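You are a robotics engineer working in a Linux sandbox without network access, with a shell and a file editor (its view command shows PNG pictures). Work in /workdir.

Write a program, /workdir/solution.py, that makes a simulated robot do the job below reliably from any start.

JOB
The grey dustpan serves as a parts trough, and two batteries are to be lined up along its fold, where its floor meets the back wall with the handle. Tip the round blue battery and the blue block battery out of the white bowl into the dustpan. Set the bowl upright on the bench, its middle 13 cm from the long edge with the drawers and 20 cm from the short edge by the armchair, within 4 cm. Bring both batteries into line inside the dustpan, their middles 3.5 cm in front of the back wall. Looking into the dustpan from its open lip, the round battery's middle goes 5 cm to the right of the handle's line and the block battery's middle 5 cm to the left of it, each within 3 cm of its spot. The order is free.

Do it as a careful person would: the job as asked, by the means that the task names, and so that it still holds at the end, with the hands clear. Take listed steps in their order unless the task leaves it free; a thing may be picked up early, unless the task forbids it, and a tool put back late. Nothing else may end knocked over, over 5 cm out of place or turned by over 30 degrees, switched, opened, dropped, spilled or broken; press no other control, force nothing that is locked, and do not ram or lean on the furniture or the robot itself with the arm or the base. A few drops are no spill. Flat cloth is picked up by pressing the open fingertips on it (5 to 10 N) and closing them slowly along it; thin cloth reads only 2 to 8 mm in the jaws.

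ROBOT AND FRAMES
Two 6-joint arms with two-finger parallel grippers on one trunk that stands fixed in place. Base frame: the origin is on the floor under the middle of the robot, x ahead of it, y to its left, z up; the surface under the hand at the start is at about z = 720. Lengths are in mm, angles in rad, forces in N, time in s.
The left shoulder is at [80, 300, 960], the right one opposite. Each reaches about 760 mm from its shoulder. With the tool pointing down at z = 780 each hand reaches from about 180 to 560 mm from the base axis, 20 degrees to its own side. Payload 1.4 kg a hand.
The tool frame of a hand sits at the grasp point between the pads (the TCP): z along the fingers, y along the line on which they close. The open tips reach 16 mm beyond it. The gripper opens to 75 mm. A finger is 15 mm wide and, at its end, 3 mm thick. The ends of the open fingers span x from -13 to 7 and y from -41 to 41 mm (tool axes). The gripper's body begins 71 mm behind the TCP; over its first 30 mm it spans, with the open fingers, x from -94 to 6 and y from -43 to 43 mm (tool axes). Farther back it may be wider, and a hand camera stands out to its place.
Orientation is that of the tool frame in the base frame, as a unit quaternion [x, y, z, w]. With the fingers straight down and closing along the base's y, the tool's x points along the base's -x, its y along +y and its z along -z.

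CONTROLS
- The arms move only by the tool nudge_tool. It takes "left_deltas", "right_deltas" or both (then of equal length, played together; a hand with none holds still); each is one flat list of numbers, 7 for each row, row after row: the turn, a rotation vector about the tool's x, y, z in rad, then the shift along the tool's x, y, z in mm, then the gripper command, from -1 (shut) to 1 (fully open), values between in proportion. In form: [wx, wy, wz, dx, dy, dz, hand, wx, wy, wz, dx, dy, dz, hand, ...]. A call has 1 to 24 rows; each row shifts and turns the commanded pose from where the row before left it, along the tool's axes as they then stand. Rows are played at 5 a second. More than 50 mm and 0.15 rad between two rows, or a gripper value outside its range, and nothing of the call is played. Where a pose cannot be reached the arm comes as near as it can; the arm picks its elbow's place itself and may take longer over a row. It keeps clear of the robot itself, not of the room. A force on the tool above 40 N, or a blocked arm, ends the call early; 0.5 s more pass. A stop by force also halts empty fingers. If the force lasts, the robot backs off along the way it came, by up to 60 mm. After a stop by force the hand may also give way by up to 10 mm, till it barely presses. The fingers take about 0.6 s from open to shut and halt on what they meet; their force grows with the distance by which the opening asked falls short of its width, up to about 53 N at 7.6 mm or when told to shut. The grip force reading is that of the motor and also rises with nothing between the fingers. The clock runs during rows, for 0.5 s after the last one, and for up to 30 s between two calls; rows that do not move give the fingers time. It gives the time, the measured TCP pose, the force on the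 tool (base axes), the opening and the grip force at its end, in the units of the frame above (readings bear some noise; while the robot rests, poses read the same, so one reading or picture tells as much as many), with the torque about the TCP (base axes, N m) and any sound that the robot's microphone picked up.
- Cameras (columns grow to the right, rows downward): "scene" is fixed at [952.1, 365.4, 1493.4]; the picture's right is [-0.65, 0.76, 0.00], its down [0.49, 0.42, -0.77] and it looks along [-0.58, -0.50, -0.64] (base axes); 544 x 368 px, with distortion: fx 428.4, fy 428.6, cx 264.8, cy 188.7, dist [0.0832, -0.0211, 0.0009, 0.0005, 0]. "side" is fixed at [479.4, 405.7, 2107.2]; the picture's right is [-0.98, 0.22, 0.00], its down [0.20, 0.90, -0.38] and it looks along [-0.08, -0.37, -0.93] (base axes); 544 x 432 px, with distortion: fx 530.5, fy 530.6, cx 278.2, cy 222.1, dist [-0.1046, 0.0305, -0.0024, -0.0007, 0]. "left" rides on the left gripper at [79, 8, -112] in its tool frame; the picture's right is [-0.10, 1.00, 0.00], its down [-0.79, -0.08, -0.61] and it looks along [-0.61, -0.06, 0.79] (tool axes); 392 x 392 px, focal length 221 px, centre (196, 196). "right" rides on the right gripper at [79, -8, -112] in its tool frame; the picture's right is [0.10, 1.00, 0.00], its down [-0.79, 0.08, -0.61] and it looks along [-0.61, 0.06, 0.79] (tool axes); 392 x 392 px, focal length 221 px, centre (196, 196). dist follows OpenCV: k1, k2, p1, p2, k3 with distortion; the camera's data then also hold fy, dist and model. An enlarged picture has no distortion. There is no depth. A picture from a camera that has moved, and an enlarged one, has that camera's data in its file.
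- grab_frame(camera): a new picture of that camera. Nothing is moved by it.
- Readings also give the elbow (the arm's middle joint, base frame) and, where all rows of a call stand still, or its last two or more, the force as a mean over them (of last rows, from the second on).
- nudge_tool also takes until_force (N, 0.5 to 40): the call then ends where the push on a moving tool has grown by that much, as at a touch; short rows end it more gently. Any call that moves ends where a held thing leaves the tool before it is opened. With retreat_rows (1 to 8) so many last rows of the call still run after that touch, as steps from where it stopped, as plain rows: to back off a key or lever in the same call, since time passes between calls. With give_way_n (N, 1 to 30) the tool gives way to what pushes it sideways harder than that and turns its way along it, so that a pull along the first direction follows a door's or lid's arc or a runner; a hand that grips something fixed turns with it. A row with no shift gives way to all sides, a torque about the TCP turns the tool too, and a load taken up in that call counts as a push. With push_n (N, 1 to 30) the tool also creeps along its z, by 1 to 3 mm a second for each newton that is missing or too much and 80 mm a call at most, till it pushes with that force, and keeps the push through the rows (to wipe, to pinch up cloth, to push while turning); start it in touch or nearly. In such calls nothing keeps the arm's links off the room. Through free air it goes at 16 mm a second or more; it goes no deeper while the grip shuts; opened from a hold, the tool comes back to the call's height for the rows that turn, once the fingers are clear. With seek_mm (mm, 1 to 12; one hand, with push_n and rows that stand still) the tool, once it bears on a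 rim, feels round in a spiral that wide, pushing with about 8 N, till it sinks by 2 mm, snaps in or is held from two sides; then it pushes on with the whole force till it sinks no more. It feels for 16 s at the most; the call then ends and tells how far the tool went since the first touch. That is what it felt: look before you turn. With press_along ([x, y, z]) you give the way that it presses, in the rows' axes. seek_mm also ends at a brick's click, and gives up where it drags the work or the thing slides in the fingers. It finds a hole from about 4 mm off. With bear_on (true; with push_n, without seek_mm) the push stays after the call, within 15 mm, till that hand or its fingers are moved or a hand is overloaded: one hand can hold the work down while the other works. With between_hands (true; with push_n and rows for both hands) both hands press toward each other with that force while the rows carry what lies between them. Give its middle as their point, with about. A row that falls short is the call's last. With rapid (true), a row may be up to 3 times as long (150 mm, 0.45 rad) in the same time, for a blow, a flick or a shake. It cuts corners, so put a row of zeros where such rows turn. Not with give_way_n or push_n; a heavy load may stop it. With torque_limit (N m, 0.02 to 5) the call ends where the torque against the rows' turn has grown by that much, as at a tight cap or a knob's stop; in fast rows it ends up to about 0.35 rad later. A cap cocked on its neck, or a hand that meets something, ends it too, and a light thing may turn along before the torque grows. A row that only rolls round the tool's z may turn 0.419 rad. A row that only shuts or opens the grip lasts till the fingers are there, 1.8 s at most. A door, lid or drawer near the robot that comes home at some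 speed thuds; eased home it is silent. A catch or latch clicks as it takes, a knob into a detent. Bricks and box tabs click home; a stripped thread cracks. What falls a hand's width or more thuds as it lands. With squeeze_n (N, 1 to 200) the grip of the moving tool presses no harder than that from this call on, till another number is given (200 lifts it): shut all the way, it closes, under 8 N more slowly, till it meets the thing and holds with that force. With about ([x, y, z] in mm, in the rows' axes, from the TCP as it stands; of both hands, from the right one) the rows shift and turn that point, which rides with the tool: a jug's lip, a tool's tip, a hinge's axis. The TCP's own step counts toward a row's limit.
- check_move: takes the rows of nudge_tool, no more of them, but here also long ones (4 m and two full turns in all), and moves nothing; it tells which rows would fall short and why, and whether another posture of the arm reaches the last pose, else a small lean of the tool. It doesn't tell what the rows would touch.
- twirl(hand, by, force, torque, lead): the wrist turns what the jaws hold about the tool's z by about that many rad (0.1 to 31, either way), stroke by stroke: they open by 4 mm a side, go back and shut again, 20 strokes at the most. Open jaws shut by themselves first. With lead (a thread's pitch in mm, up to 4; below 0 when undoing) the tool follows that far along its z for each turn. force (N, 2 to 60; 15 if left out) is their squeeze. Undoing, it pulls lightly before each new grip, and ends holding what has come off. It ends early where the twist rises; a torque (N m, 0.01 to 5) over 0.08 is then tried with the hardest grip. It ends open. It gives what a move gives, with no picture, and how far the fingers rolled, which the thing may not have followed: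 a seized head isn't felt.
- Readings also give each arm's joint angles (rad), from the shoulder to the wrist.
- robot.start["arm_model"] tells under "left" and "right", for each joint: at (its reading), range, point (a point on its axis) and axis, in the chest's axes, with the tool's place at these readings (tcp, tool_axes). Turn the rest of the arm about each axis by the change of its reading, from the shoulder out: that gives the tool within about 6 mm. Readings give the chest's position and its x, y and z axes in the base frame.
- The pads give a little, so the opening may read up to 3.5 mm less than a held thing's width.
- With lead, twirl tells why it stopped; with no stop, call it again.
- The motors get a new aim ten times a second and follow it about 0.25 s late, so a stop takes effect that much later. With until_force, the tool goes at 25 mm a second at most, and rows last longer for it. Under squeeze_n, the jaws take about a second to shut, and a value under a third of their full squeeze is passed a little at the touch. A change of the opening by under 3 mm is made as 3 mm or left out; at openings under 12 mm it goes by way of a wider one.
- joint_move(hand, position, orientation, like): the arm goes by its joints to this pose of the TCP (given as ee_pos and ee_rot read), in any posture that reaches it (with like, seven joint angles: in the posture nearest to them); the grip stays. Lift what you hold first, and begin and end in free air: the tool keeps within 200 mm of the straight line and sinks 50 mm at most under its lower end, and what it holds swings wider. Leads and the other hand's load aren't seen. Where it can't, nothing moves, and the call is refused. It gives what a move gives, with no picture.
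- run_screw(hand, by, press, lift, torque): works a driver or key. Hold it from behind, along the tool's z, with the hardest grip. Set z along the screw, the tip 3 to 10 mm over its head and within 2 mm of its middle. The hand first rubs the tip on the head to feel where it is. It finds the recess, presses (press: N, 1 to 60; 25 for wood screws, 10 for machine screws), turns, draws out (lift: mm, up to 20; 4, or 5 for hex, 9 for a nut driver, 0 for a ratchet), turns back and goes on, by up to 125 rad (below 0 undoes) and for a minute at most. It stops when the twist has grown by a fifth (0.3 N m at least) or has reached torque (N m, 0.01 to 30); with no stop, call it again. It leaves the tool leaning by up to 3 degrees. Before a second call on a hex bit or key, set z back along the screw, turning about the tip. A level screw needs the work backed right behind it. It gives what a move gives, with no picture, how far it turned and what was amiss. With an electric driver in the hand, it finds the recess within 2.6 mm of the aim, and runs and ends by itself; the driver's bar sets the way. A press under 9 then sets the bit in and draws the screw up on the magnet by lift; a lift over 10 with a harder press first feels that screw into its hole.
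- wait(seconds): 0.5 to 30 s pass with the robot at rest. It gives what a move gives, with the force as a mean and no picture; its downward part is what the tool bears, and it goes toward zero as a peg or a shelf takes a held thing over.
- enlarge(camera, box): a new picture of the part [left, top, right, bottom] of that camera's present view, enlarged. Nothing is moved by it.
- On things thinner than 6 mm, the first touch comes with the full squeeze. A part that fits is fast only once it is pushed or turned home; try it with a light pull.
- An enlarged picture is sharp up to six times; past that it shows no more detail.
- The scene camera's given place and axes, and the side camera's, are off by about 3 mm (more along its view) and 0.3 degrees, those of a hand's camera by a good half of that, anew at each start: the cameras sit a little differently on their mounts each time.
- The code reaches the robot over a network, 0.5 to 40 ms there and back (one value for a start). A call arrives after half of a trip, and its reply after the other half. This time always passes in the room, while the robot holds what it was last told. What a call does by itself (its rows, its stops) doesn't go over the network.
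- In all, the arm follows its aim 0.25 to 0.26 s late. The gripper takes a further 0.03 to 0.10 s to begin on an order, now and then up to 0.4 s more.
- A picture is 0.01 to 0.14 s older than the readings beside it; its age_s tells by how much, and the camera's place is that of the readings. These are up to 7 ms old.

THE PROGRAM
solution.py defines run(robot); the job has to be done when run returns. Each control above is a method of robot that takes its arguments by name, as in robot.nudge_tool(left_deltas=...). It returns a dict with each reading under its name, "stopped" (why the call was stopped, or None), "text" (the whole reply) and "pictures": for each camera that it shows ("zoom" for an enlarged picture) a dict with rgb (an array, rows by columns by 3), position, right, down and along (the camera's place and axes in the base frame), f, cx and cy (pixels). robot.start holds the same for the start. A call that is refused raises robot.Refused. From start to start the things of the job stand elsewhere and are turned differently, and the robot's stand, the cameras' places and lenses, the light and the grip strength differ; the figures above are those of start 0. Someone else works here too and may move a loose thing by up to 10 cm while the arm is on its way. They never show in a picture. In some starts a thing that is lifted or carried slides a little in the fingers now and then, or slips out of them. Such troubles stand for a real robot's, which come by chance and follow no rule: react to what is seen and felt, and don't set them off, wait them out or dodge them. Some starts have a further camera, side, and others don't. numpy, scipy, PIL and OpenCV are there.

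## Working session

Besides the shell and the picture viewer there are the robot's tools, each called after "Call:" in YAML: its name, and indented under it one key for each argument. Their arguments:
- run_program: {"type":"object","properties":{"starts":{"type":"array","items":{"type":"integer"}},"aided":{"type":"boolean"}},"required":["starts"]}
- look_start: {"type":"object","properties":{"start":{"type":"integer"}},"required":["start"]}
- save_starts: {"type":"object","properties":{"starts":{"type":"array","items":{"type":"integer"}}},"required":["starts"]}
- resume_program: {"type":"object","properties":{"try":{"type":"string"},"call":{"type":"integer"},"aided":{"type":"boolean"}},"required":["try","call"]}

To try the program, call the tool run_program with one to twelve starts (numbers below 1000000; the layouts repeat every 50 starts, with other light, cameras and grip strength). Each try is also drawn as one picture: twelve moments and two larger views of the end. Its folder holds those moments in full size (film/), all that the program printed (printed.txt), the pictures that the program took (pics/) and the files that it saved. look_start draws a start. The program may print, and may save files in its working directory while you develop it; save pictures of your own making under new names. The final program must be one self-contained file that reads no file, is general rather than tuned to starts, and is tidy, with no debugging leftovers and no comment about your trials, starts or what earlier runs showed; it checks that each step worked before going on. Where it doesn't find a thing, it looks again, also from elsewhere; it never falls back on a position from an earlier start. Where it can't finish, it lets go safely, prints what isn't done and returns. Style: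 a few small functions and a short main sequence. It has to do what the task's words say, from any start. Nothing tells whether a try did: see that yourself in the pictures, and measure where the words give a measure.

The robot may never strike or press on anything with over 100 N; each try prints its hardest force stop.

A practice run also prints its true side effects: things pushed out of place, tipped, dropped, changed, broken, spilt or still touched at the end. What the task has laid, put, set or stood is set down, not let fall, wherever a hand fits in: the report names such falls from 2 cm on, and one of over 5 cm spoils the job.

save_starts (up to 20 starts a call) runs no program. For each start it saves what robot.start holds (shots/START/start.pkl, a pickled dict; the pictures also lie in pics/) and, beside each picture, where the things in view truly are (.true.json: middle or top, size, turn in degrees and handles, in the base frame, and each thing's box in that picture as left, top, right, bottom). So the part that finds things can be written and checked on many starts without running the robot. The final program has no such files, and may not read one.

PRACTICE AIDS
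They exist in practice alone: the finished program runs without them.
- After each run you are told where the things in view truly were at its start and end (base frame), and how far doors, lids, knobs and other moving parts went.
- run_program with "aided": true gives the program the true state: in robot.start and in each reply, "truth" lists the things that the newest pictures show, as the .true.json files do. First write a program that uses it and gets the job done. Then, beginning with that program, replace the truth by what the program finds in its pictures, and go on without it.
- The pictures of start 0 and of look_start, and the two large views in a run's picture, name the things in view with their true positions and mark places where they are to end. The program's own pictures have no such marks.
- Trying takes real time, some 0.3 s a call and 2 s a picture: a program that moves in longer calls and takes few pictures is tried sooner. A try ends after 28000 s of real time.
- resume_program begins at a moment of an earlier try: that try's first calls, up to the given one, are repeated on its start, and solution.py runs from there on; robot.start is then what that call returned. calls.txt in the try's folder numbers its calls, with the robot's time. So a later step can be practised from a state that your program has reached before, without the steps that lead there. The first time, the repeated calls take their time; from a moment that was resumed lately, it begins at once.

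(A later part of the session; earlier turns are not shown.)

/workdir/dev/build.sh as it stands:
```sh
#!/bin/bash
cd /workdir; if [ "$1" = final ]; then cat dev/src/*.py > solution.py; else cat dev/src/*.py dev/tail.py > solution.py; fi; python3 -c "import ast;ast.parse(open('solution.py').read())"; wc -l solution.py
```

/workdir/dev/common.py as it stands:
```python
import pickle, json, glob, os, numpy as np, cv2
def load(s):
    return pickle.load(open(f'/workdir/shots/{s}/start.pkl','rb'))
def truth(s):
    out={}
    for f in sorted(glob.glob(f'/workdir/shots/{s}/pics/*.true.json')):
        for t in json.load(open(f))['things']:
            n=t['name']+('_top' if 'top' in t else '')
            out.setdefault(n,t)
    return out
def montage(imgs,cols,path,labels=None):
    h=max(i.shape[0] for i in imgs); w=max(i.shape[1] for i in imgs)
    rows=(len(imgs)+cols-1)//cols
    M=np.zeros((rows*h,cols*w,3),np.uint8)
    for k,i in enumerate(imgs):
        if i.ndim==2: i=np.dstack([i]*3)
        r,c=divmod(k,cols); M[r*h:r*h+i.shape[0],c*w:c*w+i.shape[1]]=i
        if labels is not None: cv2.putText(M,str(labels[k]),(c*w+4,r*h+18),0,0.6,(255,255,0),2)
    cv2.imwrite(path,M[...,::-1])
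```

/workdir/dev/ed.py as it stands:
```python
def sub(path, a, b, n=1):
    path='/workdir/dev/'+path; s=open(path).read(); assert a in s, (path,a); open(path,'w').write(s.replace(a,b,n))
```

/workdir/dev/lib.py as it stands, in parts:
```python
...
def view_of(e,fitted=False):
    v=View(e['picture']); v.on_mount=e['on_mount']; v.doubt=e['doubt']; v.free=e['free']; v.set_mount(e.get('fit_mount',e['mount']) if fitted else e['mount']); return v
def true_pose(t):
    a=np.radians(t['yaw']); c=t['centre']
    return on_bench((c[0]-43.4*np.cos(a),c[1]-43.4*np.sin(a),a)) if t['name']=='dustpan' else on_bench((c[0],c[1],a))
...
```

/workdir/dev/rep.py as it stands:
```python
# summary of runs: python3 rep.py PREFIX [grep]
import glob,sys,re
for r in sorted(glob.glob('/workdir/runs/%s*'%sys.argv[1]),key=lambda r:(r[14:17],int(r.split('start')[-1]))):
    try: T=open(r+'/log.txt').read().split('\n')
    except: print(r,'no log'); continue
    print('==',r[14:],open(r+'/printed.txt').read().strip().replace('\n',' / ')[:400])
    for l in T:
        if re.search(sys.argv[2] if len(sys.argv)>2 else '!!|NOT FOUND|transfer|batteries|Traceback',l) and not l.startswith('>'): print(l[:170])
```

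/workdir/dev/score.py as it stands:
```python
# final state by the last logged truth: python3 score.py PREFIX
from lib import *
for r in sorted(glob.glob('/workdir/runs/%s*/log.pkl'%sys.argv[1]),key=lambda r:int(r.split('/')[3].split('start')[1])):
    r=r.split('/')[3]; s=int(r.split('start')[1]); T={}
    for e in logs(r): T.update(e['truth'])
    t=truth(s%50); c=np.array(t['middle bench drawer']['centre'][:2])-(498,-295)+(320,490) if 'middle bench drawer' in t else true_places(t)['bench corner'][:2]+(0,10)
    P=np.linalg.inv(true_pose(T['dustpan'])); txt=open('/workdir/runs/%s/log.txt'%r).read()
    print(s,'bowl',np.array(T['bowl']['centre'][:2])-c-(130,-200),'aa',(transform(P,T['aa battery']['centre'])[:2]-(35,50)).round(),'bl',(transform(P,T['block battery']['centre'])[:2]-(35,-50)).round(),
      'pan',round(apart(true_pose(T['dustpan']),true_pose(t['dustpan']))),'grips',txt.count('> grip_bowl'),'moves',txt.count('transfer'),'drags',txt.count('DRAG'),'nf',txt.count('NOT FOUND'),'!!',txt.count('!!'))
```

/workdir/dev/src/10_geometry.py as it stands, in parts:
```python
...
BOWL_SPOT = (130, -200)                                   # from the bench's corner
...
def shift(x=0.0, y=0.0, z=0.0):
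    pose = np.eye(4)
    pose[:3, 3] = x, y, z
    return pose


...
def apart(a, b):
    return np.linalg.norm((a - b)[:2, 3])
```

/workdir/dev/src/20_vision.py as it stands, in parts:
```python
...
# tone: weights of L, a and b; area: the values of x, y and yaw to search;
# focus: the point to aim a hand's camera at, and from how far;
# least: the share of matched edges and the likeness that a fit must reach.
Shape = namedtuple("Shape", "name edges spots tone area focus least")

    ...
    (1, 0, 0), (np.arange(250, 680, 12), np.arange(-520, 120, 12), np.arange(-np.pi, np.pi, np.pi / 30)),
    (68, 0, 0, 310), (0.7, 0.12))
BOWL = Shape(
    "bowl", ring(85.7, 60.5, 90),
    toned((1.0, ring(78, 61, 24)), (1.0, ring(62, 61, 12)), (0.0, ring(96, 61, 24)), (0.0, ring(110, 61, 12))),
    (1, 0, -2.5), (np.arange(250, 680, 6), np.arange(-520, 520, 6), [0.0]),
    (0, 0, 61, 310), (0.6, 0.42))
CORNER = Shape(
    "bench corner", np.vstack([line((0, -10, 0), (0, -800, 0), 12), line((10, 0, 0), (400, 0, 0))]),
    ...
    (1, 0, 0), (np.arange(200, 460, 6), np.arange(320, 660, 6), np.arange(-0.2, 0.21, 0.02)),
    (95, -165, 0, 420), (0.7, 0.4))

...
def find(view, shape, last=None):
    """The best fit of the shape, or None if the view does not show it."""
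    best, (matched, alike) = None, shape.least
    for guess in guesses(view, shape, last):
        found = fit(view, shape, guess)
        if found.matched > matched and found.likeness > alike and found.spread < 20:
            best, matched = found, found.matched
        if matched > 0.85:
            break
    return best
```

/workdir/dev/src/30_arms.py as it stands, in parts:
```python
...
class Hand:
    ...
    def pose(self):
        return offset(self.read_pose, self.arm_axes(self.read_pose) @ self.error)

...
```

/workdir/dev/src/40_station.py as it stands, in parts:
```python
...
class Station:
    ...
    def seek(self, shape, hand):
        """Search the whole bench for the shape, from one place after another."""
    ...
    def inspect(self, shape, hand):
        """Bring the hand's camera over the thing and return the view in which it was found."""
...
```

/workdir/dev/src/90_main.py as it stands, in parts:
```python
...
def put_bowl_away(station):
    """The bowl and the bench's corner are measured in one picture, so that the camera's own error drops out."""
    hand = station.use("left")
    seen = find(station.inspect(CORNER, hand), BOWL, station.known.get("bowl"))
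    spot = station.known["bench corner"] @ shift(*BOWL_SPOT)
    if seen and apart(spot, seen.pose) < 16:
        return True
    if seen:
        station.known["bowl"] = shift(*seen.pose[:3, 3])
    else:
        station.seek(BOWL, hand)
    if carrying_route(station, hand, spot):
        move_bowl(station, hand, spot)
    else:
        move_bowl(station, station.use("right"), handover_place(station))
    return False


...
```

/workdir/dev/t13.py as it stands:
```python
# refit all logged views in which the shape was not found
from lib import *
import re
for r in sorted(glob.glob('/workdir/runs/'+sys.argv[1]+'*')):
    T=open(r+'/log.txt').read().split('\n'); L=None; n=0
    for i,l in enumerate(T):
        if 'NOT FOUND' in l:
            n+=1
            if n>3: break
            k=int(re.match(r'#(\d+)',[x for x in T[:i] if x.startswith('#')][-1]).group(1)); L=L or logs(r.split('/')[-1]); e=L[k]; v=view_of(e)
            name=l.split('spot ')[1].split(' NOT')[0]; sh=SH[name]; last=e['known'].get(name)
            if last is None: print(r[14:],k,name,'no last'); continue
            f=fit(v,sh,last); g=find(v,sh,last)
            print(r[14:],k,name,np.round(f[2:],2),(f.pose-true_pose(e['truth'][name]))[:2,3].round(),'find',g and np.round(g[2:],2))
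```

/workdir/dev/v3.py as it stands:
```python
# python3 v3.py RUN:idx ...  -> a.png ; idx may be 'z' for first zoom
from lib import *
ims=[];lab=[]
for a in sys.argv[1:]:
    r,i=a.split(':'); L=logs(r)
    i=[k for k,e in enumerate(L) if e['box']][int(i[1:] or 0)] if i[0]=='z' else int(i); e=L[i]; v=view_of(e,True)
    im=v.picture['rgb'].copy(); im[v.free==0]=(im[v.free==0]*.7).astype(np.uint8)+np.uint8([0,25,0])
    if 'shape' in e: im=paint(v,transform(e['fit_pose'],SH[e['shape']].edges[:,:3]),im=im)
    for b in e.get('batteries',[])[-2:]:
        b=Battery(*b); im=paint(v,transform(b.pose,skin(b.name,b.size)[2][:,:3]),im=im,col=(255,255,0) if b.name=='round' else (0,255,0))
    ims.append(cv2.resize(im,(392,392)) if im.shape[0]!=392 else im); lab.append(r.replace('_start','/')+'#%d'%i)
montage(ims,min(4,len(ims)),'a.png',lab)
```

Call:
run_program:
  starts: [52,54,55,56,57,58,59,60,61,62,63,64]
  aided: true

```text
start 52: the program ran to its end; ended at 298 s after 231 calls; force stops 0; side effects: none; picture: runs/026_start52/film.png
truly, at the start (base frame, mm): bowl middle [423.0, 91.0, 751.0], turned 7.0 degrees; dustpan middle [460.0, -258.0, 752.0], turned 90.0 degrees; aa battery middle [421.0, 111.0, 732.0], turned 7.0 degrees; dustpan top [460.0, -220.0, 725.0], turned 90.0 degrees; block battery middle [425.0, 76.0, 749.0], turned 7.0 degrees
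truly, at the end (base frame, mm): bowl middle [444.0, 287.0, 751.0], turned 30.0 degrees; dustpan middle [459.0, -259.0, 752.0], turned 90.0 degrees; aa battery middle [412.0, -266.0, 731.0], turned 0.0 degrees; dustpan top [459.0, -221.0, 725.0], turned 90.0 degrees; block battery middle [514.0, -273.0, 732.0], turned -89.0 degrees; speaker panel middle [642.0, -340.0, 732.0], turned -102.0 degrees; middle bench drawer middle [498.0, -295.0, 586.0], slid to 0.0 (shut 0.0, open 330.0); left bench drawer middle [498.0, 168.0, 586.0], slid to 0.0 (shut 0.0, open 330.0)
truly, parts that move: middle bench drawer slides from 0 (shut) to 330 (open) mm: 0 at the start, 0 to 0 on the way, 0 at the end; left bench drawer slides from 0 (shut) to 330 (open) mm: 0 at the start, 0 to 0 on the way, 0 at the end
Done.

start 54: the program ran to its end; ended at 254 s after 198 calls; force stops 0; side effects: none; picture: runs/026_start54/film.png
truly, at the start (base frame, mm): bowl middle [449.0, 80.0, 751.0], turned 23.0 degrees; dustpan middle [460.0, -258.0, 752.0], turned 90.0 degrees; aa battery middle [441.0, 99.0, 732.0], turned 23.0 degrees; dustpan top [460.0, -220.0, 725.0], turned 90.0 degrees; block battery middle [455.0, 66.0, 749.0], turned 23.0 degrees; speaker panel middle [642.0, -340.0, 732.0], turned -102.0 degrees; middle bench drawer middle [498.0, -295.0, 586.0], slid to 0.0 (shut 0.0, open 330.0); left bench drawer middle [498.0, 168.0, 586.0], slid to 0.0 (shut 0.0, open 330.0); speaker cabinet middle [715.0, -158.0, 760.0], turned -122.0 degrees; jar lid middle [786.0, -248.0, 786.0], turned -90.0 degrees; jar middle [786.0, -248.0, 754.0], turned -90.0 degrees; towel middle [703.0, -41.0, 730.0], its own corners [[802.0, 46.0, 724.0], [819.0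, -102.0, 723.0], [607.0, -127.0, 723.0], [583.0, -28.0, 724.0]], 43% lying open; speaker housing middle [778.0, 155.0, 733.0], turned -150.0 degrees; nail brush middle [390.0, -720.0, 737.0], turned -105.0 degrees
truly, at the end (base frame, mm): bowl middle [453.0, 287.0, 751.0], turned 16.0 degrees; dustpan middle [461.0, -259.0, 752.0], turned 90.0 degrees; aa battery middle [409.0, -268.0, 731.0], turned 3.0 degrees; dustpan top [461.0, -221.0, 725.0], turned 90.0 degrees; block battery middle [510.0, -267.0, 737.0], turned 90.0 degrees; speaker panel middle [642.0, -340.0, 732.0], turned -102.0 degrees; middle bench drawer middle [498.0, -295.0, 586.0], slid to 0.0 (shut 0.0, open 330.0)
truly, parts that move: middle bench drawer slides from 0 (shut) to 330 (open) mm: 0 at the start, 0 to 0 on the way, 0 at the end; left bench drawer slides from 0 (shut) to 330 (open) mm: 0 at the start, 0 to 0 on the way, 0 at the end
Done.

start 55: the program ran to its end; ended at 301 s after 237 calls; force stops 0; side effects: none; picture: runs/026_start55/film.png
truly, at the start (base frame, mm): bowl middle [458.0, 116.0, 751.0], turned -30.0 degrees; dustpan middle [510.0, -258.0, 752.0], turned 90.0 degrees; aa battery middle [468.0, 133.0, 732.0], turned -30.0 degrees; dustpan top [510.0, -220.0, 725.0], turned 90.0 degrees; block battery middle [451.0, 103.0, 749.0], turned -30.0 degrees
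truly, at the end (base frame, mm): bowl middle [494.0, 284.0, 751.0], turned -26.0 degrees; dustpan middle [509.0, -258.0, 752.0], turned 90.0 degrees; aa battery middle [460.0, -268.0, 730.0], turned 180.0 degrees; dustpan top [509.0, -220.0, 725.0], turned 90.0 degrees; block battery middle [559.0, -265.0, 732.0], turned 84.0 degrees
truly, parts that move: middle bench drawer slides from 0 (shut) to 330 (open) mm: 0 at the start, 0 to 0 on the way, 0 at the end; left bench drawer slides from 0 (shut) to 330 (open) mm: 0 at the start, 0 to 0 on the way, 0 at the end
Done.

start 56: the program ran to its end; ended at 238 s after 190 calls; force stops 0; side effects: none; picture: runs/026_start56/film.png
truly, at the start (base frame, mm): bowl middle [457.0, 113.0, 751.0], turned -174.0 degrees; dustpan middle [460.0, -258.0, 752.0], turned 90.0 degrees; aa battery middle [459.0, 93.0, 732.0], turned -174.0 degrees; dustpan top [460.0, -220.0, 725.0], turned 90.0 degrees; block battery middle [456.0, 128.0, 749.0], turned -174.0 degrees
truly, at the end (base frame, mm): bowl middle [453.0, 278.0, 751.0], turned -171.0 degrees; dustpan middle [459.0, -258.0, 752.0], turned 90.0 degrees; aa battery middle [412.0, -273.0, 730.0], turned -180.0 degrees; dustpan top [459.0, -220.0, 725.0], turned 90.0 degrees; block battery middle [511.0, -258.0, 732.0], turned -90.0 degrees; speaker panel middle [642.0, -340.0, 732.0], turned -102.0 degrees; middle bench drawer middle [498.0, -295.0, 586.0], slid to 0.0 (shut 0.0, open 330.0)
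truly, parts that move: middle bench drawer slides from 0 (shut) to 330 (open) mm: 0 at the start, 0 to 0 on the way, 0 at the end; left bench drawer slides from 0 (shut) to 330 (open) mm: 0 at the start, 0 to 0 on the way, 0 at the end
Done.

start 57: the program ran to its end; ended at 292 s after 222 calls; force stops 0; side effects: none; picture: runs/026_start57/film.png
truly, at the start (base frame, mm): bowl middle [477.0, 109.0, 751.0], turned -180.0 degrees; dustpan middle [427.0, -202.0, 752.0], turned 92.0 degrees; aa battery middle [477.0, 89.0, 732.0], turned -180.0 degrees; dustpan top [426.0, -164.0, 725.0], turned 92.0 degrees; block battery middle [477.0, 124.0, 749.0], turned -180.0 degrees; speaker panel middle [642.0, -340.0, 732.0], turned -102.0 degrees; middle bench drawer middle [498.0, -295.0, 586.0], slid to 0.0 (shut 0.0, open 330.0); left bench drawer middle [498.0, 168.0, 586.0], slid to 0.0 (shut 0.0, open 330.0); speaker cabinet middle [715.0, -158.0, 760.0], turned -122.0 degrees; jar lid middle [786.0, -248.0, 786.0], turned -90.0 degrees; jar middle [786.0, -248.0, 754.0], turned -90.0 degrees; towel middle [703.0, -41.0, 730.0], its own corners [[802.0, 46.0, 724.0], [819.0, -102.0, 723.0], [607.0, -127.0, 723.0], [583.0, -28.0, 724.0]], 43% lying open; speaker housing middle [778.0, 155.0, 733.0], turned -150.0 degrees; nail brush middle [390.0, -720.0, 737.0], turned -105.0 degrees
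truly, at the end (base frame, mm): bowl middle [444.0, 293.0, 751.0], turned -152.0 degrees; dustpan middle [427.0, -202.0, 752.0], turned 92.0 degrees; aa battery middle [376.0, -214.0, 731.0], turned -178.0 degrees; dustpan top [426.0, -164.0, 725.0], turned 92.0 degrees; block battery middle [475.0, -205.0, 737.0], turned -88.0 degrees; speaker panel middle [642.0, -340.0, 732.0], turned -102.0 degrees; middle bench drawer middle [498.0, -295.0, 586.0], slid to 0.0 (shut 0.0, open 330.0)
truly, parts that move: middle bench drawer slides from 0 (shut) to 330 (open) mm: 0 at the start, 0 to 0 on the way, 0 at the end; left bench drawer slides from 0 (shut) to 330 (open) mm: 0 at the start, 0 to 0 on the way, 0 at the end
Done.

start 58: the program ran to its end; ended at 304 s after 232 calls; force stops 0; side effects: none; picture: runs/026_start58/film.png
truly, at the start (base frame, mm): bowl middle [414.0, 183.0, 751.0], turned 168.0 degrees; dustpan middle [410.0, -208.0, 752.0], turned 90.0 degrees; aa battery middle [410.0, 163.0, 732.0], turned 168.0 degrees; dustpan top [410.0, -170.0, 725.0], turned 90.0 degrees; block battery middle [417.0, 198.0, 749.0], turned 168.0 degrees; speaker panel middle [592.0, -290.0, 732.0], turned -102.0 degrees; middle bench drawer middle [448.0, -245.0, 586.0], slid to 0.0 (shut 0.0, open 330.0); left bench drawer middle [448.0, 218.0, 586.0], slid to 0.0 (shut 0.0, open 330.0); speaker cabinet middle [665.0, -108.0, 760.0], turned -122.0 degrees; jar lid middle [736.0, -198.0, 786.0], turned -90.0 degrees; speaker housing middle [728.0, 205.0, 733.0], turned -150.0 degrees; jar middle [736.0, -198.0, 754.0], turned -90.0 degrees; nail brush middle [340.0, -670.0, 737.0], turned -105.0 degrees; sponge middle [450.0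, -680.0, 736.0]; towel middle [653.0, 9.0, 730.0], its own corners [[752.0, 96.0, 724.0], [769.0, -52.0, 723.0], [557.0, -77.0, 723.0], [533.0, 22.0, 724.0]], 43% lying open; work cloth middle [793.0, 270.0, 721.0], its own corners [[687.0, 370.0, 722.0], [539.0, 6.0, 721.0], [919.0, -75.0, 721.0], [1084.0, 494.0, 721.0]], 98% lying open
truly, at the end (base frame, mm): bowl middle [407.0, 330.0, 751.0], turned -163.0 degrees; dustpan middle [410.0, -208.0, 752.0], turned 90.0 degrees; aa battery middle [359.0, -216.0, 730.0], turned 179.0 degrees; dustpan top [410.0, -170.0, 725.0], turned 90.0 degrees; block battery middle [461.0, -221.0, 737.0], turned 90.0 degrees; speaker panel middle [592.0, -290.0, 732.0], turned -102.0 degrees; middle bench drawer middle [448.0, -245.0, 586.0], slid to 0.0 (shut 0.0, open 330.0); left bench drawer middle [448.0, 218.0, 586.0], slid to 0.0 (shut 0.0, open 330.0); nail brush middle [340.0, -670.0, 737.0], turned -105.0 degrees
truly, parts that move: middle bench drawer slides from 0 (shut) to 330 (open) mm: 0 at the start, 0 to 0 on the way, 0 at the end; left bench drawer slides from 0 (shut) to 330 (open) mm: 0 at the start, 0 to 0 on the way, 0 at the end
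put_bowl_away: the bowl is no longer where it was
Done.

start 59: the program ran to its end; ended at 267 s after 207 calls; force stops 0; side effects: none; picture: runs/026_start59/film.png
truly, at the start (base frame, mm): bowl middle [502.0, 66.0, 751.0], turned -168.0 degrees; dustpan middle [475.0, -282.0, 752.0], turned -95.0 degrees; aa battery middle [506.0, 46.0, 732.0], turned -168.0 degrees; dustpan top [472.0, -320.0, 725.0], turned -95.0 degrees; block battery middle [499.0, 81.0, 749.0], turned -168.0 degrees; left bench drawer middle [548.0, 118.0, 586.0], slid to 0.0 (shut 0.0, open 330.0)
truly, at the end (base frame, mm): bowl middle [497.0, 232.0, 751.0], turned -159.0 degrees; dustpan middle [475.0, -282.0, 752.0], turned -95.0 degrees; aa battery middle [519.0, -277.0, 730.0], turned -5.0 degrees; dustpan top [471.0, -320.0, 725.0], turned -95.0 degrees; block battery middle [425.0, -271.0, 732.0], turned 86.0 degrees
truly, parts that move: left bench drawer slides from 0 (shut) to 330 (open) mm: 0 at the start, 0 to 0 on the way, 0 at the end; middle bench drawer slides from 0 (shut) to 330 (open) mm: 0 at the start, 0 to 0 on the way, 0 at the end; right bench drawer slides from 0 (shut) to 330 (open) mm: 0 at the start, 0 to 0 on the way, 0 at the end
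Done.

start 60: the program ran to its end; ended at 327 s after 256 calls; force stops 0; side effects: none; picture: runs/026_start60/film.png
truly, at the start (base frame, mm): bowl middle [459.0, 116.0, 751.0], turned 103.0 degrees; dustpan middle [460.0, -258.0, 752.0], turned 90.0 degrees; aa battery middle [439.0, 112.0, 732.0], turned 103.0 degrees; dustpan top [460.0, -220.0, 725.0], turned 90.0 degrees; block battery middle [474.0, 119.0, 749.0], turned 103.0 degrees; speaker panel middle [642.0, -340.0, 732.0], turned -102.0 degrees; middle bench drawer middle [498.0, -295.0, 586.0], slid to 0.0 (shut 0.0, open 330.0); left bench drawer middle [498.0, 168.0, 586.0], slid to 0.0 (shut 0.0, open 330.0); speaker cabinet middle [715.0, -158.0, 760.0], turned -122.0 degrees; jar lid middle [786.0, -248.0, 786.0], turned -90.0 degrees; jar middle [786.0, -248.0, 754.0], turned -90.0 degrees; towel middle [703.0, -41.0, 730.0], its own corners [[802.0, 46.0, 724.0], [819.0, -102.0, 723.0], [607.0, -127.0, 723.0], [583.0, -28.0, 724.0]], 43% lying open; speaker housing middle [778.0, 155.0, 733.0], turned -150.0 degrees; nail brush middle [390.0, -720.0, 737.0], turned -105.0 degrees
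truly, at the end (base frame, mm): bowl middle [445.0, 278.0, 751.0], turned 106.0 degrees; dustpan middle [458.0, -260.0, 752.0], turned 90.0 degrees; aa battery middle [412.0, -268.0, 731.0], turned 180.0 degrees; dustpan top [459.0, -223.0, 725.0], turned 90.0 degrees; block battery middle [514.0, -274.0, 732.0], turned 91.0 degrees; speaker panel middle [642.0, -340.0, 732.0], turned -102.0 degrees; middle bench drawer middle [498.0, -295.0, 586.0], slid to 0.0 (shut 0.0, open 330.0)
truly, parts that move: middle bench drawer slides from 0 (shut) to 330 (open) mm: 0 at the start, 0 to 0 on the way, 0 at the end; left bench drawer slides from 0 (shut) to 330 (open) mm: 0 at the start, 0 to 0 on the way, 0 at the end
Done.

start 61: the program ran to its end; ended at 267 s after 220 calls; force stops 0; side effects: none; picture: runs/026_start61/film.png
truly, at the start (base frame, mm): bowl middle [395.0, 69.0, 751.0], turned 97.0 degrees; dustpan middle [460.0, -308.0, 752.0], turned 90.0 degrees; aa battery middle [375.0, 67.0, 732.0], turned 97.0 degrees; dustpan top [460.0, -270.0, 725.0], turned 90.0 degrees; block battery middle [410.0, 71.0, 749.0], turned 97.0 degrees
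truly, at the end (base frame, mm): bowl middle [463.0, 237.0, 751.0], turned 81.0 degrees; dustpan middle [460.0, -309.0, 752.0], turned 90.0 degrees; aa battery middle [411.0, -318.0, 730.0], turned 0.0 degrees; dustpan top [460.0, -271.0, 725.0], turned 90.0 degrees; block battery middle [517.0, -319.0, 737.0], turned -90.0 degrees; speaker panel middle [642.0, -390.0, 732.0], turned -102.0 degrees; middle bench drawer middle [498.0, -345.0, 586.0], slid to 0.0 (shut 0.0, open 330.0)
truly, parts that move: middle bench drawer slides from 0 (shut) to 330 (open) mm: 0 at the start, 0 to 0 on the way, 0 at the end; left bench drawer slides from 0 (shut) to 330 (open) mm: 0 at the start, 0 to 0 on the way, 0 at the end
line_up: the fingers missed the round battery
Done.

start 62: the program ran to its end; ended at 305 s after 229 calls; force stops 0; side effects: none; picture: runs/026_start62/film.png
truly, at the start (base frame, mm): bowl middle [456.0, 46.0, 751.0], turned 119.0 degrees; dustpan middle [510.0, -258.0, 752.0], turned 90.0 degrees; aa battery middle [438.0, 37.0, 732.0], turned 119.0 degrees; dustpan top [510.0, -220.0, 725.0], turned 90.0 degrees; block battery middle [469.0, 53.0, 749.0], turned 119.0 degrees
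truly, at the end (base frame, mm): bowl middle [505.0, 275.0, 751.0], turned 123.0 degrees; dustpan middle [510.0, -258.0, 752.0], turned 90.0 degrees; aa battery middle [460.0, -265.0, 731.0], turned 180.0 degrees; dustpan top [510.0, -220.0, 725.0], turned 90.0 degrees; block battery middle [555.0, -268.0, 732.0], turned 89.0 degrees
truly, parts that move: middle bench drawer slides from 0 (shut) to 330 (open) mm: 0 at the start, 0 to 0 on the way, 0 at the end; left bench drawer slides from 0 (shut) to 330 (open) mm: 0 at the start, 0 to 0 on the way, 0 at the end
Done.

start 63: the program ran to its end; ended at 261 s after 202 calls; force stops 0; side effects: none; picture: runs/026_start63/film.png
truly, at the start (base frame, mm): bowl middle [402.0, 80.0, 751.0], turned -96.0 degrees; dustpan middle [460.0, -258.0, 752.0], turned 90.0 degrees; aa battery middle [422.0, 77.0, 732.0], turned -96.0 degrees; dustpan top [460.0, -220.0, 725.0], turned 90.0 degrees; block battery middle [387.0, 82.0, 749.0], turned -96.0 degrees; left bench drawer middle [498.0, 168.0, 586.0], slid to 0.0 (shut 0.0, open 330.0); speaker housing middle [778.0, 155.0, 733.0], turned -150.0 degrees
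truly, at the end (base frame, mm): bowl middle [451.0, 278.0, 751.0], turned -97.0 degrees; dustpan middle [460.0, -258.0, 752.0], turned 90.0 degrees; aa battery middle [411.0, -267.0, 730.0], turned 180.0 degrees; dustpan top [460.0, -220.0, 725.0], turned 90.0 degrees; block battery middle [508.0, -266.0, 732.0], turned -90.0 degrees; speaker panel middle [642.0, -340.0, 732.0], turned -102.0 degrees; middle bench drawer middle [498.0, -295.0, 586.0], slid to 0.0 (shut 0.0, open 330.0)
truly, parts that move: left bench drawer slides from 0 (shut) to 330 (open) mm: 0 at the start, 0 to 0 on the way, 0 at the end; middle bench drawer slides from 0 (shut) to 330 (open) mm: 0 at the start, 0 to 0 on the way, 0 at the end
Done.

start 64: the program ran to its end; ended at 349 s after 295 calls; force stops 0; side effects: none; picture: runs/026_start64/film.png
truly, at the start (base frame, mm): bowl middle [383.0, 53.0, 751.0], turned -173.0 degrees; dustpan middle [410.0, -308.0, 752.0], turned 90.0 degrees; aa battery middle [385.0, 33.0, 732.0], turned -173.0 degrees; dustpan top [410.0, -270.0, 725.0], turned 90.0 degrees; block battery middle [381.0, 68.0, 749.0], turned -173.0 degrees
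truly, at the end (base frame, mm): bowl middle [401.0, 238.0, 751.0], turned -159.0 degrees; dustpan middle [409.0, -309.0, 752.0], turned 90.0 degrees; aa battery middle [360.0, -316.0, 731.0], turned 180.0 degrees; dustpan top [409.0, -271.0, 725.0], turned 90.0 degrees; block battery middle [458.0, -316.0, 732.0], turned -90.0 degrees; speaker panel middle [592.0, -390.0, 732.0], turned -102.0 degrees; middle bench drawer middle [448.0, -345.0, 586.0], slid to 0.0 (shut 0.0, open 330.0); speaker cabinet middle [665.0, -208.0, 760.0], turned -122.0 degrees
truly, parts that move: middle bench drawer slides from 0 (shut) to 330 (open) mm: 0 at the start, 0 to 0 on the way, 0 at the end; left bench drawer slides from 0 (shut) to 330 (open) mm: 0 at the start, 0 to 0 on the way, 0 at the end
Done.
```

```bash
cd /workdir/dev; python3 score.py 026; python3 rep.py 026_start61 'batteries|transfer|seen|!!|touched|open 0' | tail -22;  python3 rep.py 026_start64 'batteries|transfer|seen|!!' | tail -22; grep -h "thud\|sound" ../runs/026*/log.txt | sed 's/.*m [0-9.-]* //' | sort | uniq -c
```

```text
52 bowl [-6. -3.] aa [ 1. -3.] bl [-6. -5.] pan 1 grips 3 moves 2 drags 0 nf 0 !! 0
54 bowl [ 3. -3.] aa [-1.  2.] bl [0. 1.] pan 1 grips 2 moves 2 drags 0 nf 0 !! 0
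55 bowl [-6. -6.] aa [-2. -1.] bl [ 1. -0.] pan 1 grips 2 moves 3 drags 0 nf 0 !! 0
56 bowl [  3. -12.] aa [-7. -3.] bl [ 8. -2.] pan 1 grips 2 moves 2 drags 0 nf 0 !! 0
57 bowl [-6.  3.] aa [-2.  1.] bl [4. 2.] pan 0 grips 3 moves 2 drags 0 nf 0 !! 0
58 bowl [  7. -10.] aa [0. 1.] bl [-5. -1.] pan 0 grips 4 moves 2 drags 0 nf 1 !! 0
59 bowl [ 47. -58.] aa [-0. -7.] bl [ 2. -1.] pan 0 grips 2 moves 2 drags 0 nf 0 !! 0
60 bowl [ -5. -12.] aa [ 0. -4.] bl [-6. -6.] pan 3 grips 2 moves 3 drags 0 nf 0 !! 0
61 bowl [13. -3.] aa [-1. -1.] bl [-2. -7.] pan 1 grips 2 moves 3 drags 0 nf 1 !! 0
62 bowl [  5. -15.] aa [1. 0.] bl [-2.  5.] pan 0 grips 3 moves 2 drags 0 nf 0 !! 0
63 bowl [  1. -12.] aa [-1. -1.] bl [0. 2.] pan 0 grips 2 moves 2 drags 0 nf 0 !! 0
64 bowl [ 1. -2.] aa [ 1. -1.] bl [1. 1.] pan 1 grips 4 moves 3 drags 0 nf 4 !! 0
      open 0 -> 3.0
   touched [4. 2. 4.]
      open 0 -> 4.1
   touched [ 5. -2. -0.]
   batteries block 26 (96,40|55) s=909 round 14 (14,28|67) s=621 true aa[17 28 10] bl[97 38 17]
   transfer block w 48 o 68 room 7.0 merit 18.0 lean 0.00 -> (35,-50|89) n 9 h 11
   seen block (97,40|57) s=1194 true aa[17 28 10] bl[97 38 17]
   touched [-0. -0.  0.]
      open 0 -> 47.4
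   touched [0. 0. 2.]
   batteries block 26 (38,-52|-90) s=988 round 14 (14,28|69) s=618 true aa[17 28 10] bl[ 41 -52  17]
   transfer round w 50 o 61 room 0.1 merit 20.8 lean 0.55 -> (90,50|89) n 7 h 10
   seen round (11,35|67) s=657 true aa[17 28 10] bl[ 41 -52  17]
   touched [ 5.  3. 18.]
      open 0 -> 0.0
   batteries block 26 (31,-52|-89) s=1001 round 14 (6,19|86) s=625 true aa[ 9 19 10] bl[ 34 -53  17]
   transfer round w 50 o 70 room 1.4 merit 30.0 lean 0.42 -> (35,50|89) n 5 h 11
   seen round (8,19|87) s=492 true aa[ 9 19 10] bl[ 34 -53  17]
   touched [1. 0. 1.]
      open 0 -> 48.8
   touched [ 1. -1.  2.]
   batteries block 26 (31,-57|-90) s=914 round 14 (33,48|89) s=547 true aa[34 49 10] bl[ 33 -57  17]
== 026_start64 Done.
   batteries round 14 (14,44|-109) s=663 block 18 (78,11|-92) s=1325 true aa[16 44 10] bl[80  9 12]
   transfer round w 50 o 61 room 0.6 merit 20.3 lean 0.55 -> (130,0|-90) n 10 h 24
   seen round (14,44|-109) s=672 true aa[16 44 10] bl[80  9 12]
   batteries round 14 (128,-4|-89) s=570 block 18 (81,14|-92) s=875 true aa[127  -3  11] bl[81 14 12]
   transfer round w 50 o 70 room 7.0 merit 18.0 lean 0.00 -> (35,50|-90) n 8 h 28
   seen round (128,-3|-89) s=612 true aa[127  -3  11] bl[81 14 12]
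   batteries round 14 (36,49|-90) s=591 block 18 (81,14|-93) s=625 true aa[35 49 10] bl[81 13 12]
   transfer block w 48 o 68 room 7.0 merit 18.0 lean 0.00 -> (35,-50|-90) n 7 h 11
   seen block (82,15|-91) s=1295 true aa[35 49 10] bl[81 13 12]
   batteries block 18 (36,-49|-89) s=1206 round 14 (37,49|-89) s=596 true aa[36 49 11] bl[ 36 -49  12]
```

```bash
cd /workdir/dev; python3 t13.py 026; grep -n "^#\|spot\|^>" ../runs/026_start64/log.txt | cut -c1-150 | sed -n 1,200p | grep -v "^.*> watch" | awk 'NR>20 && NR<85'
```

```text
026_start58 25 dustpan [0.82 0.06 7.23] [-0.  3.] find None
026_start61 27 dustpan [0.9  0.08 7.09] [3. 3.] find None
026_start64 1 bowl no last
026_start64 15 bowl no last
026_start64 20 bowl no last
53:#10 look scene  t=-1 bow(420,-157,789|89,29) dus(410,-308,752|90,0) aa (402,-155,769|106,29) blo(424,-176,776|102,29)
62:> set_bowl_down
87:> tip_batteries
90:#11 look right  t=-1 bow(400,22,751|-171,0) dus(410,-308,752|90,0) aa (366,-335,730|160,169) blo(401,-271,732|-92,90)
91:   spot dustpan [ 410. -355.] 89.6 err [ 0. -4.] [0.86 0.52 7.58] err [-0.  0.  2.] [-1.6  0.1  0. ]
93:#12 look right  t=-1 bow(400,22,751|-171,0) dus(410,-308,752|90,0) aa (366,-335,730|160,169) blo(401,-271,732|-92,90)
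94:   spot bowl [396.  23.] 0.0 err [-4.  1.] [0.91 0.64 7.22] err [-0. -0. -1.] [-1.7  1.2  0. ]
95:#13 look right [146, 29, 244, 128] t=-1 bow(400,22,751|-171,0) dus(410,-308,752|90,0) aa (366,-335,730|160,169) blo(401,-271,732|-92,90)
97:> put_bowl_away
100:#14 look left  t=-1 bow(400,22,751|-171,0) dus(410,-308,752|90,0) aa (366,-335,730|160,169) blo(401,-271,732|-92,90)
101:   spot bench corner [273. 451.] -2.2 err  [ 0.93  0.78 13.3 ] err [1. 0. 0.] [-1.3  4.3 -0.1]
102:#15 look scene  t=-1 bow(400,22,751|-171,0) dus(410,-308,752|90,0) aa (366,-335,730|160,169) blo(401,-271,732|-92,90)
103:   spot bowl NOT FOUND
104:#16 look side  t=-1 bow(400,22,751|-171,0) dus(410,-308,752|90,0) blo(401,-271,732|-92,90)
105:   spot bowl [399.  19.] 0.0 err [-1. -3.] [0.95 0.8  6.68]
107:#17 look left  t=-1 bow(400,22,751|-171,0) dus(410,-308,752|90,0) blo(401,-271,732|-92,90)
108:   spot bowl [396.   8.] 0.0 err [ -4. -14.] [0.8  0.49 7.47] err [1. 1. 1.] [-3.5  3.8 -0.2]
109:> grip_bowl
113:#18 look left  t=-1 bow(400,22,751|-171,0) dus(410,-308,752|90,0) aa (366,-335,730|160,169) blo(401,-271,732|-92,90)
114:   spot bowl [394.   4.] 0.0 err [ -6. -18.] [0.89 0.67 7.92] err [ 1.  1. -9.] [-2.7  3.7 -0.1]
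119:> set_bowl_down
143:> put_bowl_away
146:#19 look left  t=-1 bow(397,239,751|-151,0) dus(410,-308,752|90,0) blo(401,-271,732|-92,90)
147:   spot bench corner [272. 442.] -1.6 err  [ 0.93  0.79 13.08] err [ 1.  2. -9.] [-2.4  3.8 -0.2]
148:#20 look scene  t=-1 bow(397,239,751|-151,0) dus(410,-308,752|90,0) blo(401,-271,732|-92,90)
149:   spot bowl NOT FOUND
150:#21 look side  t=-1 bow(397,239,751|-151,0) dus(410,-308,752|90,0) blo(401,-271,732|-92,90)
151:   spot bowl [396. 233.] 0.0 err [-1. -6.] [0.95 0.85 6.92]
153:#22 look left  t=-1 bow(397,239,751|-151,0) dus(410,-308,752|90,0) blo(401,-271,732|-92,90)
154:   spot bowl [398. 233.] 0.0 err [ 1. -6.] [0.86 0.44 7.81] err [ 1.  2. -2.] [-3.4  2.9 -0.9]
155:> grip_bowl
159:#23 look left  t=-1 bow(397,239,751|-151,0) dus(410,-308,752|90,0) aa (366,-335,730|160,169) blo(401,-271,732|-92,90)
160:   spot bowl [397. 227.] 0.0 err [  0. -12.] [0.9  0.64 7.37] err [ 0.  2. -8.] [-3.   3.1 -0.9]
164:> set_bowl_down
183:> put_bowl_away
186:#24 look left  t=-1 bow(397,245,751|-153,0) dus(410,-308,752|90,0) blo(401,-271,732|-92,90)
187:   spot bench corner [275. 439.] -2.0 err  [ 0.93  0.78 13.09] err [ 0.  2. -8.] [-3.   3.3 -0.8]
188:#25 look scene  t=-1 bow(397,245,751|-153,0) dus(410,-308,752|90,0) blo(401,-271,732|-92,90)
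189:   spot bowl NOT FOUND
190:#26 look side  t=-1 bow(397,245,751|-153,0) dus(410,-308,752|90,0) blo(401,-271,732|-92,90)
191:   spot bowl [396. 240.] 0.0 err [-1. -5.] [0.95 0.85 6.92]
193:#27 look left  t=-1 bow(397,245,751|-153,0) dus(410,-308,752|90,0) blo(401,-271,732|-92,90)
194:   spot bowl [396. 239.] 0.0 err [-1. -6.] [0.78 0.43 7.84] err [-1.  1.  3.] [-3.4  3.3 -0.7]
195:> grip_bowl
199:#28 look left  t=-1 bow(397,245,751|-153,0) dus(410,-308,752|90,0) aa (366,-335,730|160,169) blo(401,-271,732|-92,90)
200:   spot bowl [396. 235.] 0.0 err [ -1. -10.] [0.86 0.61 7.45] err [-1.  1. -7.] [-3.2  3.3 -0.6]
204:> set_bowl_down
224:> put_bowl_away
227:#29 look left  t=-1 bow(401,238,751|-159,0) dus(410,-308,752|90,0) blo(401,-271,732|-92,90)
228:   spot bench corner [274. 437.] -1.8 err  [ 0.93  0.79 13.24] err [-1.  1. -7.] [-3.1  3.2 -0.7]
229:> line_up
232:#30 look right  t=-1 bow(401,238,751|-159,0) dus(410,-308,752|90,0) aa (366,-335,730|160,169) blo(401,-271,732|-92,90)
233:   spot dustpan [ 412. -355.] 89.8 err [ 2. -3.] [0.89 0.49 7.41] err [-0. -0.  2.] [-1.9 -0.3 -0. ]
234:#31 look right [95, 0, 290, 194] t=-1 bow(401,238,751|-159,0) dus(410,-308,752|90,0) aa (366,-335,730|160,169) blo(401,-271,732|-92,90)
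236:#32 look right  t=-1 bow(401,238,751|-159,0) dus(410,-308,752|90,0) aa (366,-335,730|160,169) blo(401,-271,732|-92,90)
237:   spot dustpan [ 409. -350.] 89.5 err [-1.  1.] [0.95 0.48 9.46] err [-0. -0.  6.] [-1.3 -0.1  0.1]
238:#33 look right [95, 0, 311, 216] t=-1 bow(401,238,751|-159,0) dus(410,-308,752|90,0) aa (366,-335,730|160,169) blo(401,-271,732|-92,90)
241:> reach_battery
245:#34 look right  t=-1 bow(401,238,751|-159,0) dus(410,-308,752|90,0) aa (366,-335,730|160,169) blo(401,-271,732|-92,90)
246:   spot dustpan [ 408. -351.] 89.4 err [-2.  0.] [0.92 0.16 7.09] err [-0. -0.  5.] [-0.5 -0.2  0.1]
247:#35 look right [135, 69, 257, 191] t=-1 bow(401,238,751|-159,0) dus(410,-308,752|90,0) aa (366,-335,730|160,169) blo(401,-271,732|-92,90)
279:> line_up
282:#36 look right  t=-1 bow(401,238,751|-159,0) dus(410,-308,752|90,0) aa (413,-224,731|-179,167) blo(396,-270,732|-92,90)
283:   spot dustpan [ 409. -353.] 89.7 err [-1. -1.] [0.88 0.5  7.56] err [-0. -0.  2.] [-1.2  0.1  0.1]
```

```bash
cd /workdir/dev; python3 - <<'E'
from ed import sub
f='src/20_vision.py'
sub(f,'''# focus: the point to aim a hand's camera at, and from how far;
# least: the share of matched edges and the likeness that a fit must reach.
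Shape = namedtuple("Shape", "name edges spots tone area focus least")''','''# focus: the point to aim a hand's camera at, and from how far.
Shape = namedtuple("Shape", "name edges spots tone area focus")''')
sub(f,"    (68, 0, 0, 310), (0.7, 0.12))","    (68, 0, 0, 310))")
sub(f,"[0.0]),\n    (0, 0, 61, 310), (0.6, 0.42))","[0.0]),\n    (0, 0, 61, 310))")
sub(f,"    (95, -165, 0, 420), (0.7, 0.4))","    (95, -165, 0, 420))")
sub(f,"best, (matched, alike) = None, shape.least","best, matched = None, 0.6")
sub(f,"found.likeness > alike and","found.matched + found.likeness / 2 > 0.83 and")
E
cat > t29.py <<'E'
# bowl in the corner views
from lib import *
out=[]
for r in sorted(glob.glob('/workdir/runs/%s*/log.pkl'%sys.argv[1])):
    L=pickle.load(open(r,'rb'))
    for k,e in enumerate(L):
        if e.get('shape')=='bench corner' and e['tag']=='put_bowl_away' and 'bowl' in e['truth']:
            v=view_of(e,True); v.doubt=v.doubt/10; f=find(v,BOWL,e['known'].get('bowl')); T=true_pose(e['truth']['bowl'])
            out.append((f.matched+f.likeness/2 if f else 0,r[14:25],k,T[:2,3],f and np.round(f[2:],2),f and round(apart(f.pose,T))))
for o in sorted(out,key=lambda o:o[0])[:12]: print(*o[1:])
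print(len(out))
E
python3 t29.py '02[236]'; python3 v3.py 026_start64:14 026_start64:19 026_start64:22
```

```text
022_start26 13 [514.  25.] None None
023_start36 13 [449.  19.] None None
023_start51 13 [413.  20.] None None
023_start51 17 [409. 220.] None None
026_start62 13 [520.  31.] None None
026_start64 14 [400.  22.] None None
026_start64 19 [397. 239.] None None
026_start64 24 [397. 245.] None None
023_start53 17 [446. 141.] [0.63 0.45 1.38] 5
023_start29 13 [440.  42.] [0.66 0.56 1.96] 39
023_start28 13 [397.  25.] [0.62 0.65 2.1 ] 22
023_start38 13 [445.  19.] [0.67 0.58 2.03] 42
112
```

View /workdir/dev/a.png

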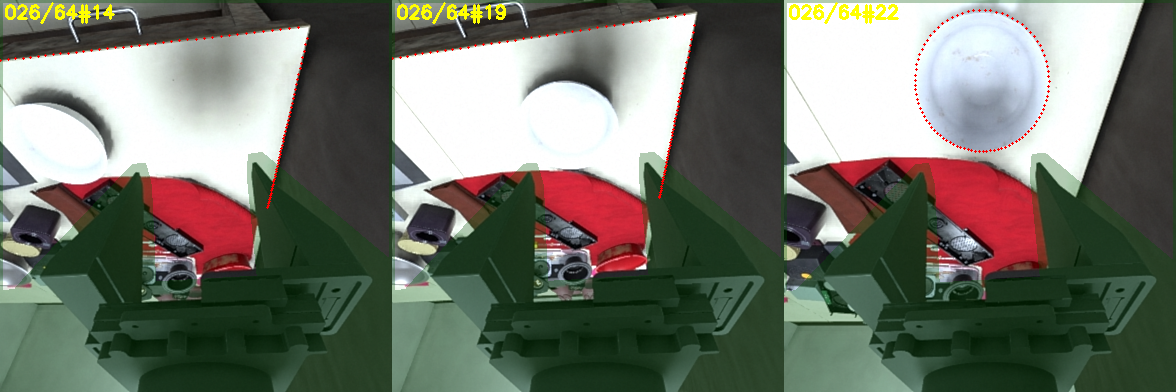

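```bash
cd /workdir/dev; python3 - <<'E'
from ed import sub
f='src/90_main.py'
sub(f,'''    """The bowl and the bench's corner are measured in one picture, so that the camera's own error drops out."""''',
'''    """The bowl and the bench's corner are best measured in one picture, where the camera's own error drops out."""''')
sub(f,'''    spot = station.known["bench corner"] @ shift(*BOWL_SPOT)
    if seen and apart(spot, seen.pose) < 16:
        return True
    if seen:
        station.known["bowl"] = shift(*seen.pose[:3, 3])
    else:
        station.seek(BOWL, hand)
''','''    if seen and seen.matched > 0.75:
        station.known["bowl"] = shift(*seen.pose[:3, 3])
    else:
        station.inspect(BOWL, hand)
    spot = station.known["bench corner"] @ shift(*BOWL_SPOT)
    if apart(spot, station.known["bowl"]) < 16:
        return True
''')
E
sed -i 's/^for o in sorted(out,key=lambda o:o\[0\])\[:12\]/for o in sorted([o for o in out if o[4] is not None and o[4][0]>.75],key=lambda o:-o[5])[:8]/' t29.py; python3 t29.py '02[236]'; ./build.sh
```

```text
026_start61 13 [443.  22.] [0.76 0.76 1.91] 23
026_start52 13 [445.  32.] [0.84 0.65 2.08] 21
026_start60 13 [460.  33.] [0.81 0.77 1.89] 20
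022_start27 13 [397.  16.] [0.87 0.68 1.82] 19
023_start35 13 [501.  41.] [0.86 0.72 1.71] 17
022_start37 13 [457.  60.] [0.84 0.77 1.91] 16
026_start58 13 [395.  76.] [0.86 0.67 1.81] 14
022_start27 27 [399. 284.] [0.89 0.75 1.33] 13
112
1184 solution.py
```

```bash
cd /workdir/runs; grep -h "!!" 0{09,10,11,12,22,23,26}*/log.txt 2>/dev/null | sed 's/^ *//' | cut -c1-140 | sort | uniq -c | sort -rn | head; cat 0{09,10,11,12,22,23,26}*/printed.txt | cut -c1-140 | sort | uniq -c | sort -rn | head -20; grep -il "slip\|left the\|slid " 0*/calls.txt | head
```

```text
      2 !! touch_down stopped in row 3 (right hand): the force on the tool passed its limit at 41 N (the readings are from after the stop); the comm
      2 !! glide stopped in row 3 (right hand): the force on the tool passed its limit at 41 N (the readings are from after the stop); the commanded
      1 !! touch_down stopped in row 3 (right hand): the force on the tool passed its limit at 45 N (the readings are from after the stop); the comm
      1 !! touch_down stopped in row 3 (right hand): the force on the tool passed its limit at 43 N (the readings are from after the stop); the comm
      1 !! touch_down stopped in row 1 (right hand): the force on the tool passed its limit at 40 N (the readings are from after the stop); the comm
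      1 !! glide the right arm does not reach
      1 !! glide stopped in row 3 (right hand): the force on the tool passed its limit at 45 N (the readings are from after the stop); the commanded
      1 !! glide stopped in row 3 (right hand): the force on the tool passed its limit at 43 N (the readings are from after the stop); the commanded
      1 !! glide stopped in row 1 (right hand): the force on the tool passed its limit at 40 N (the readings are from after the stop); the commanded
     32 Done.
     29 line_up: a battery is not to be seen
     10 line_up: there is no room to grip a battery
      9 line_up: the fingers missed the round battery
      7 tip_batteries: the bowl is no longer where it was
      6 tip_batteries: the bowl cannot be made out from above
      6 Not done: line up
      5 put_bowl_away: the bowl is no longer where it was
      4 line_up: the round battery is no longer where it was
      2 line_up: stopped in row 3 (right hand): the force on the tool passed its limit at 41 N (the readings are from after the stop); the commanded
      2 Not done: tip_batteries
      1 tip_batteries: the right hand is held back
      1 line_up: the right arm does not reach
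      1 line_up: the block battery is no longer where it was
      1 line_up: stopped in row 3 (right hand): the force on the tool passed its limit at 45 N (the readings are from after the stop); the commanded
      1 line_up: stopped in row 3 (right hand): the force on the tool passed its limit at 43 N (the readings are from after the stop); the commanded
      1 line_up: stopped in row 1 (right hand): the force on the tool passed its limit at 40 N (the readings are from after the stop); the commanded
      1 True
```

```bash
cd /workdir/runs; grep -h " w [0-9]\.[0-9] m" 02[236]*/log.txt | sed 's/.* w \([0-9.]*\) m.*/\1/' | sort -n | uniq -c | awk '{printf "%s:%s ",$2,$1}'; echo; grep -h "open 0 ->" 02[236]*/log.txt | awk '{print int($4*2)/2}' | sort -n | uniq -c | awk '{printf "%s:%s ",$2,$1}'
```

```text
2.3:41 2.4:121 2.5:168 2.6:64 2.7:28 2.8:58 2.9:53 3.0:62 3.1:30 3.2:21 3.3:55 3.4:71 3.5:25 3.6:65 3.7:35 4.0:67 4.1:54 4.2:46 4.3:65 4.4:113 4.5:31 4.6:40 4.8:45 4.9:61 5.0:149 5.1:20 5.2:54 5.3:59 5.4:87 5.5:44 5.6:35 5.8:4 5.9:28 6.1:13 6.3:16 6.5:37 6.8:2 7.2:35 7.3:1 7.4:12 7.5:4 7.6:18 
0:2 2:3 2.5:10 3:10 3.5:8 4:13 4.5:8 5:14 5.5:8 6.5:1 7:1 13:3 16.5:3 25.5:2 47:2 47.5:34 48.5:21 49:12 49.5:1 
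```

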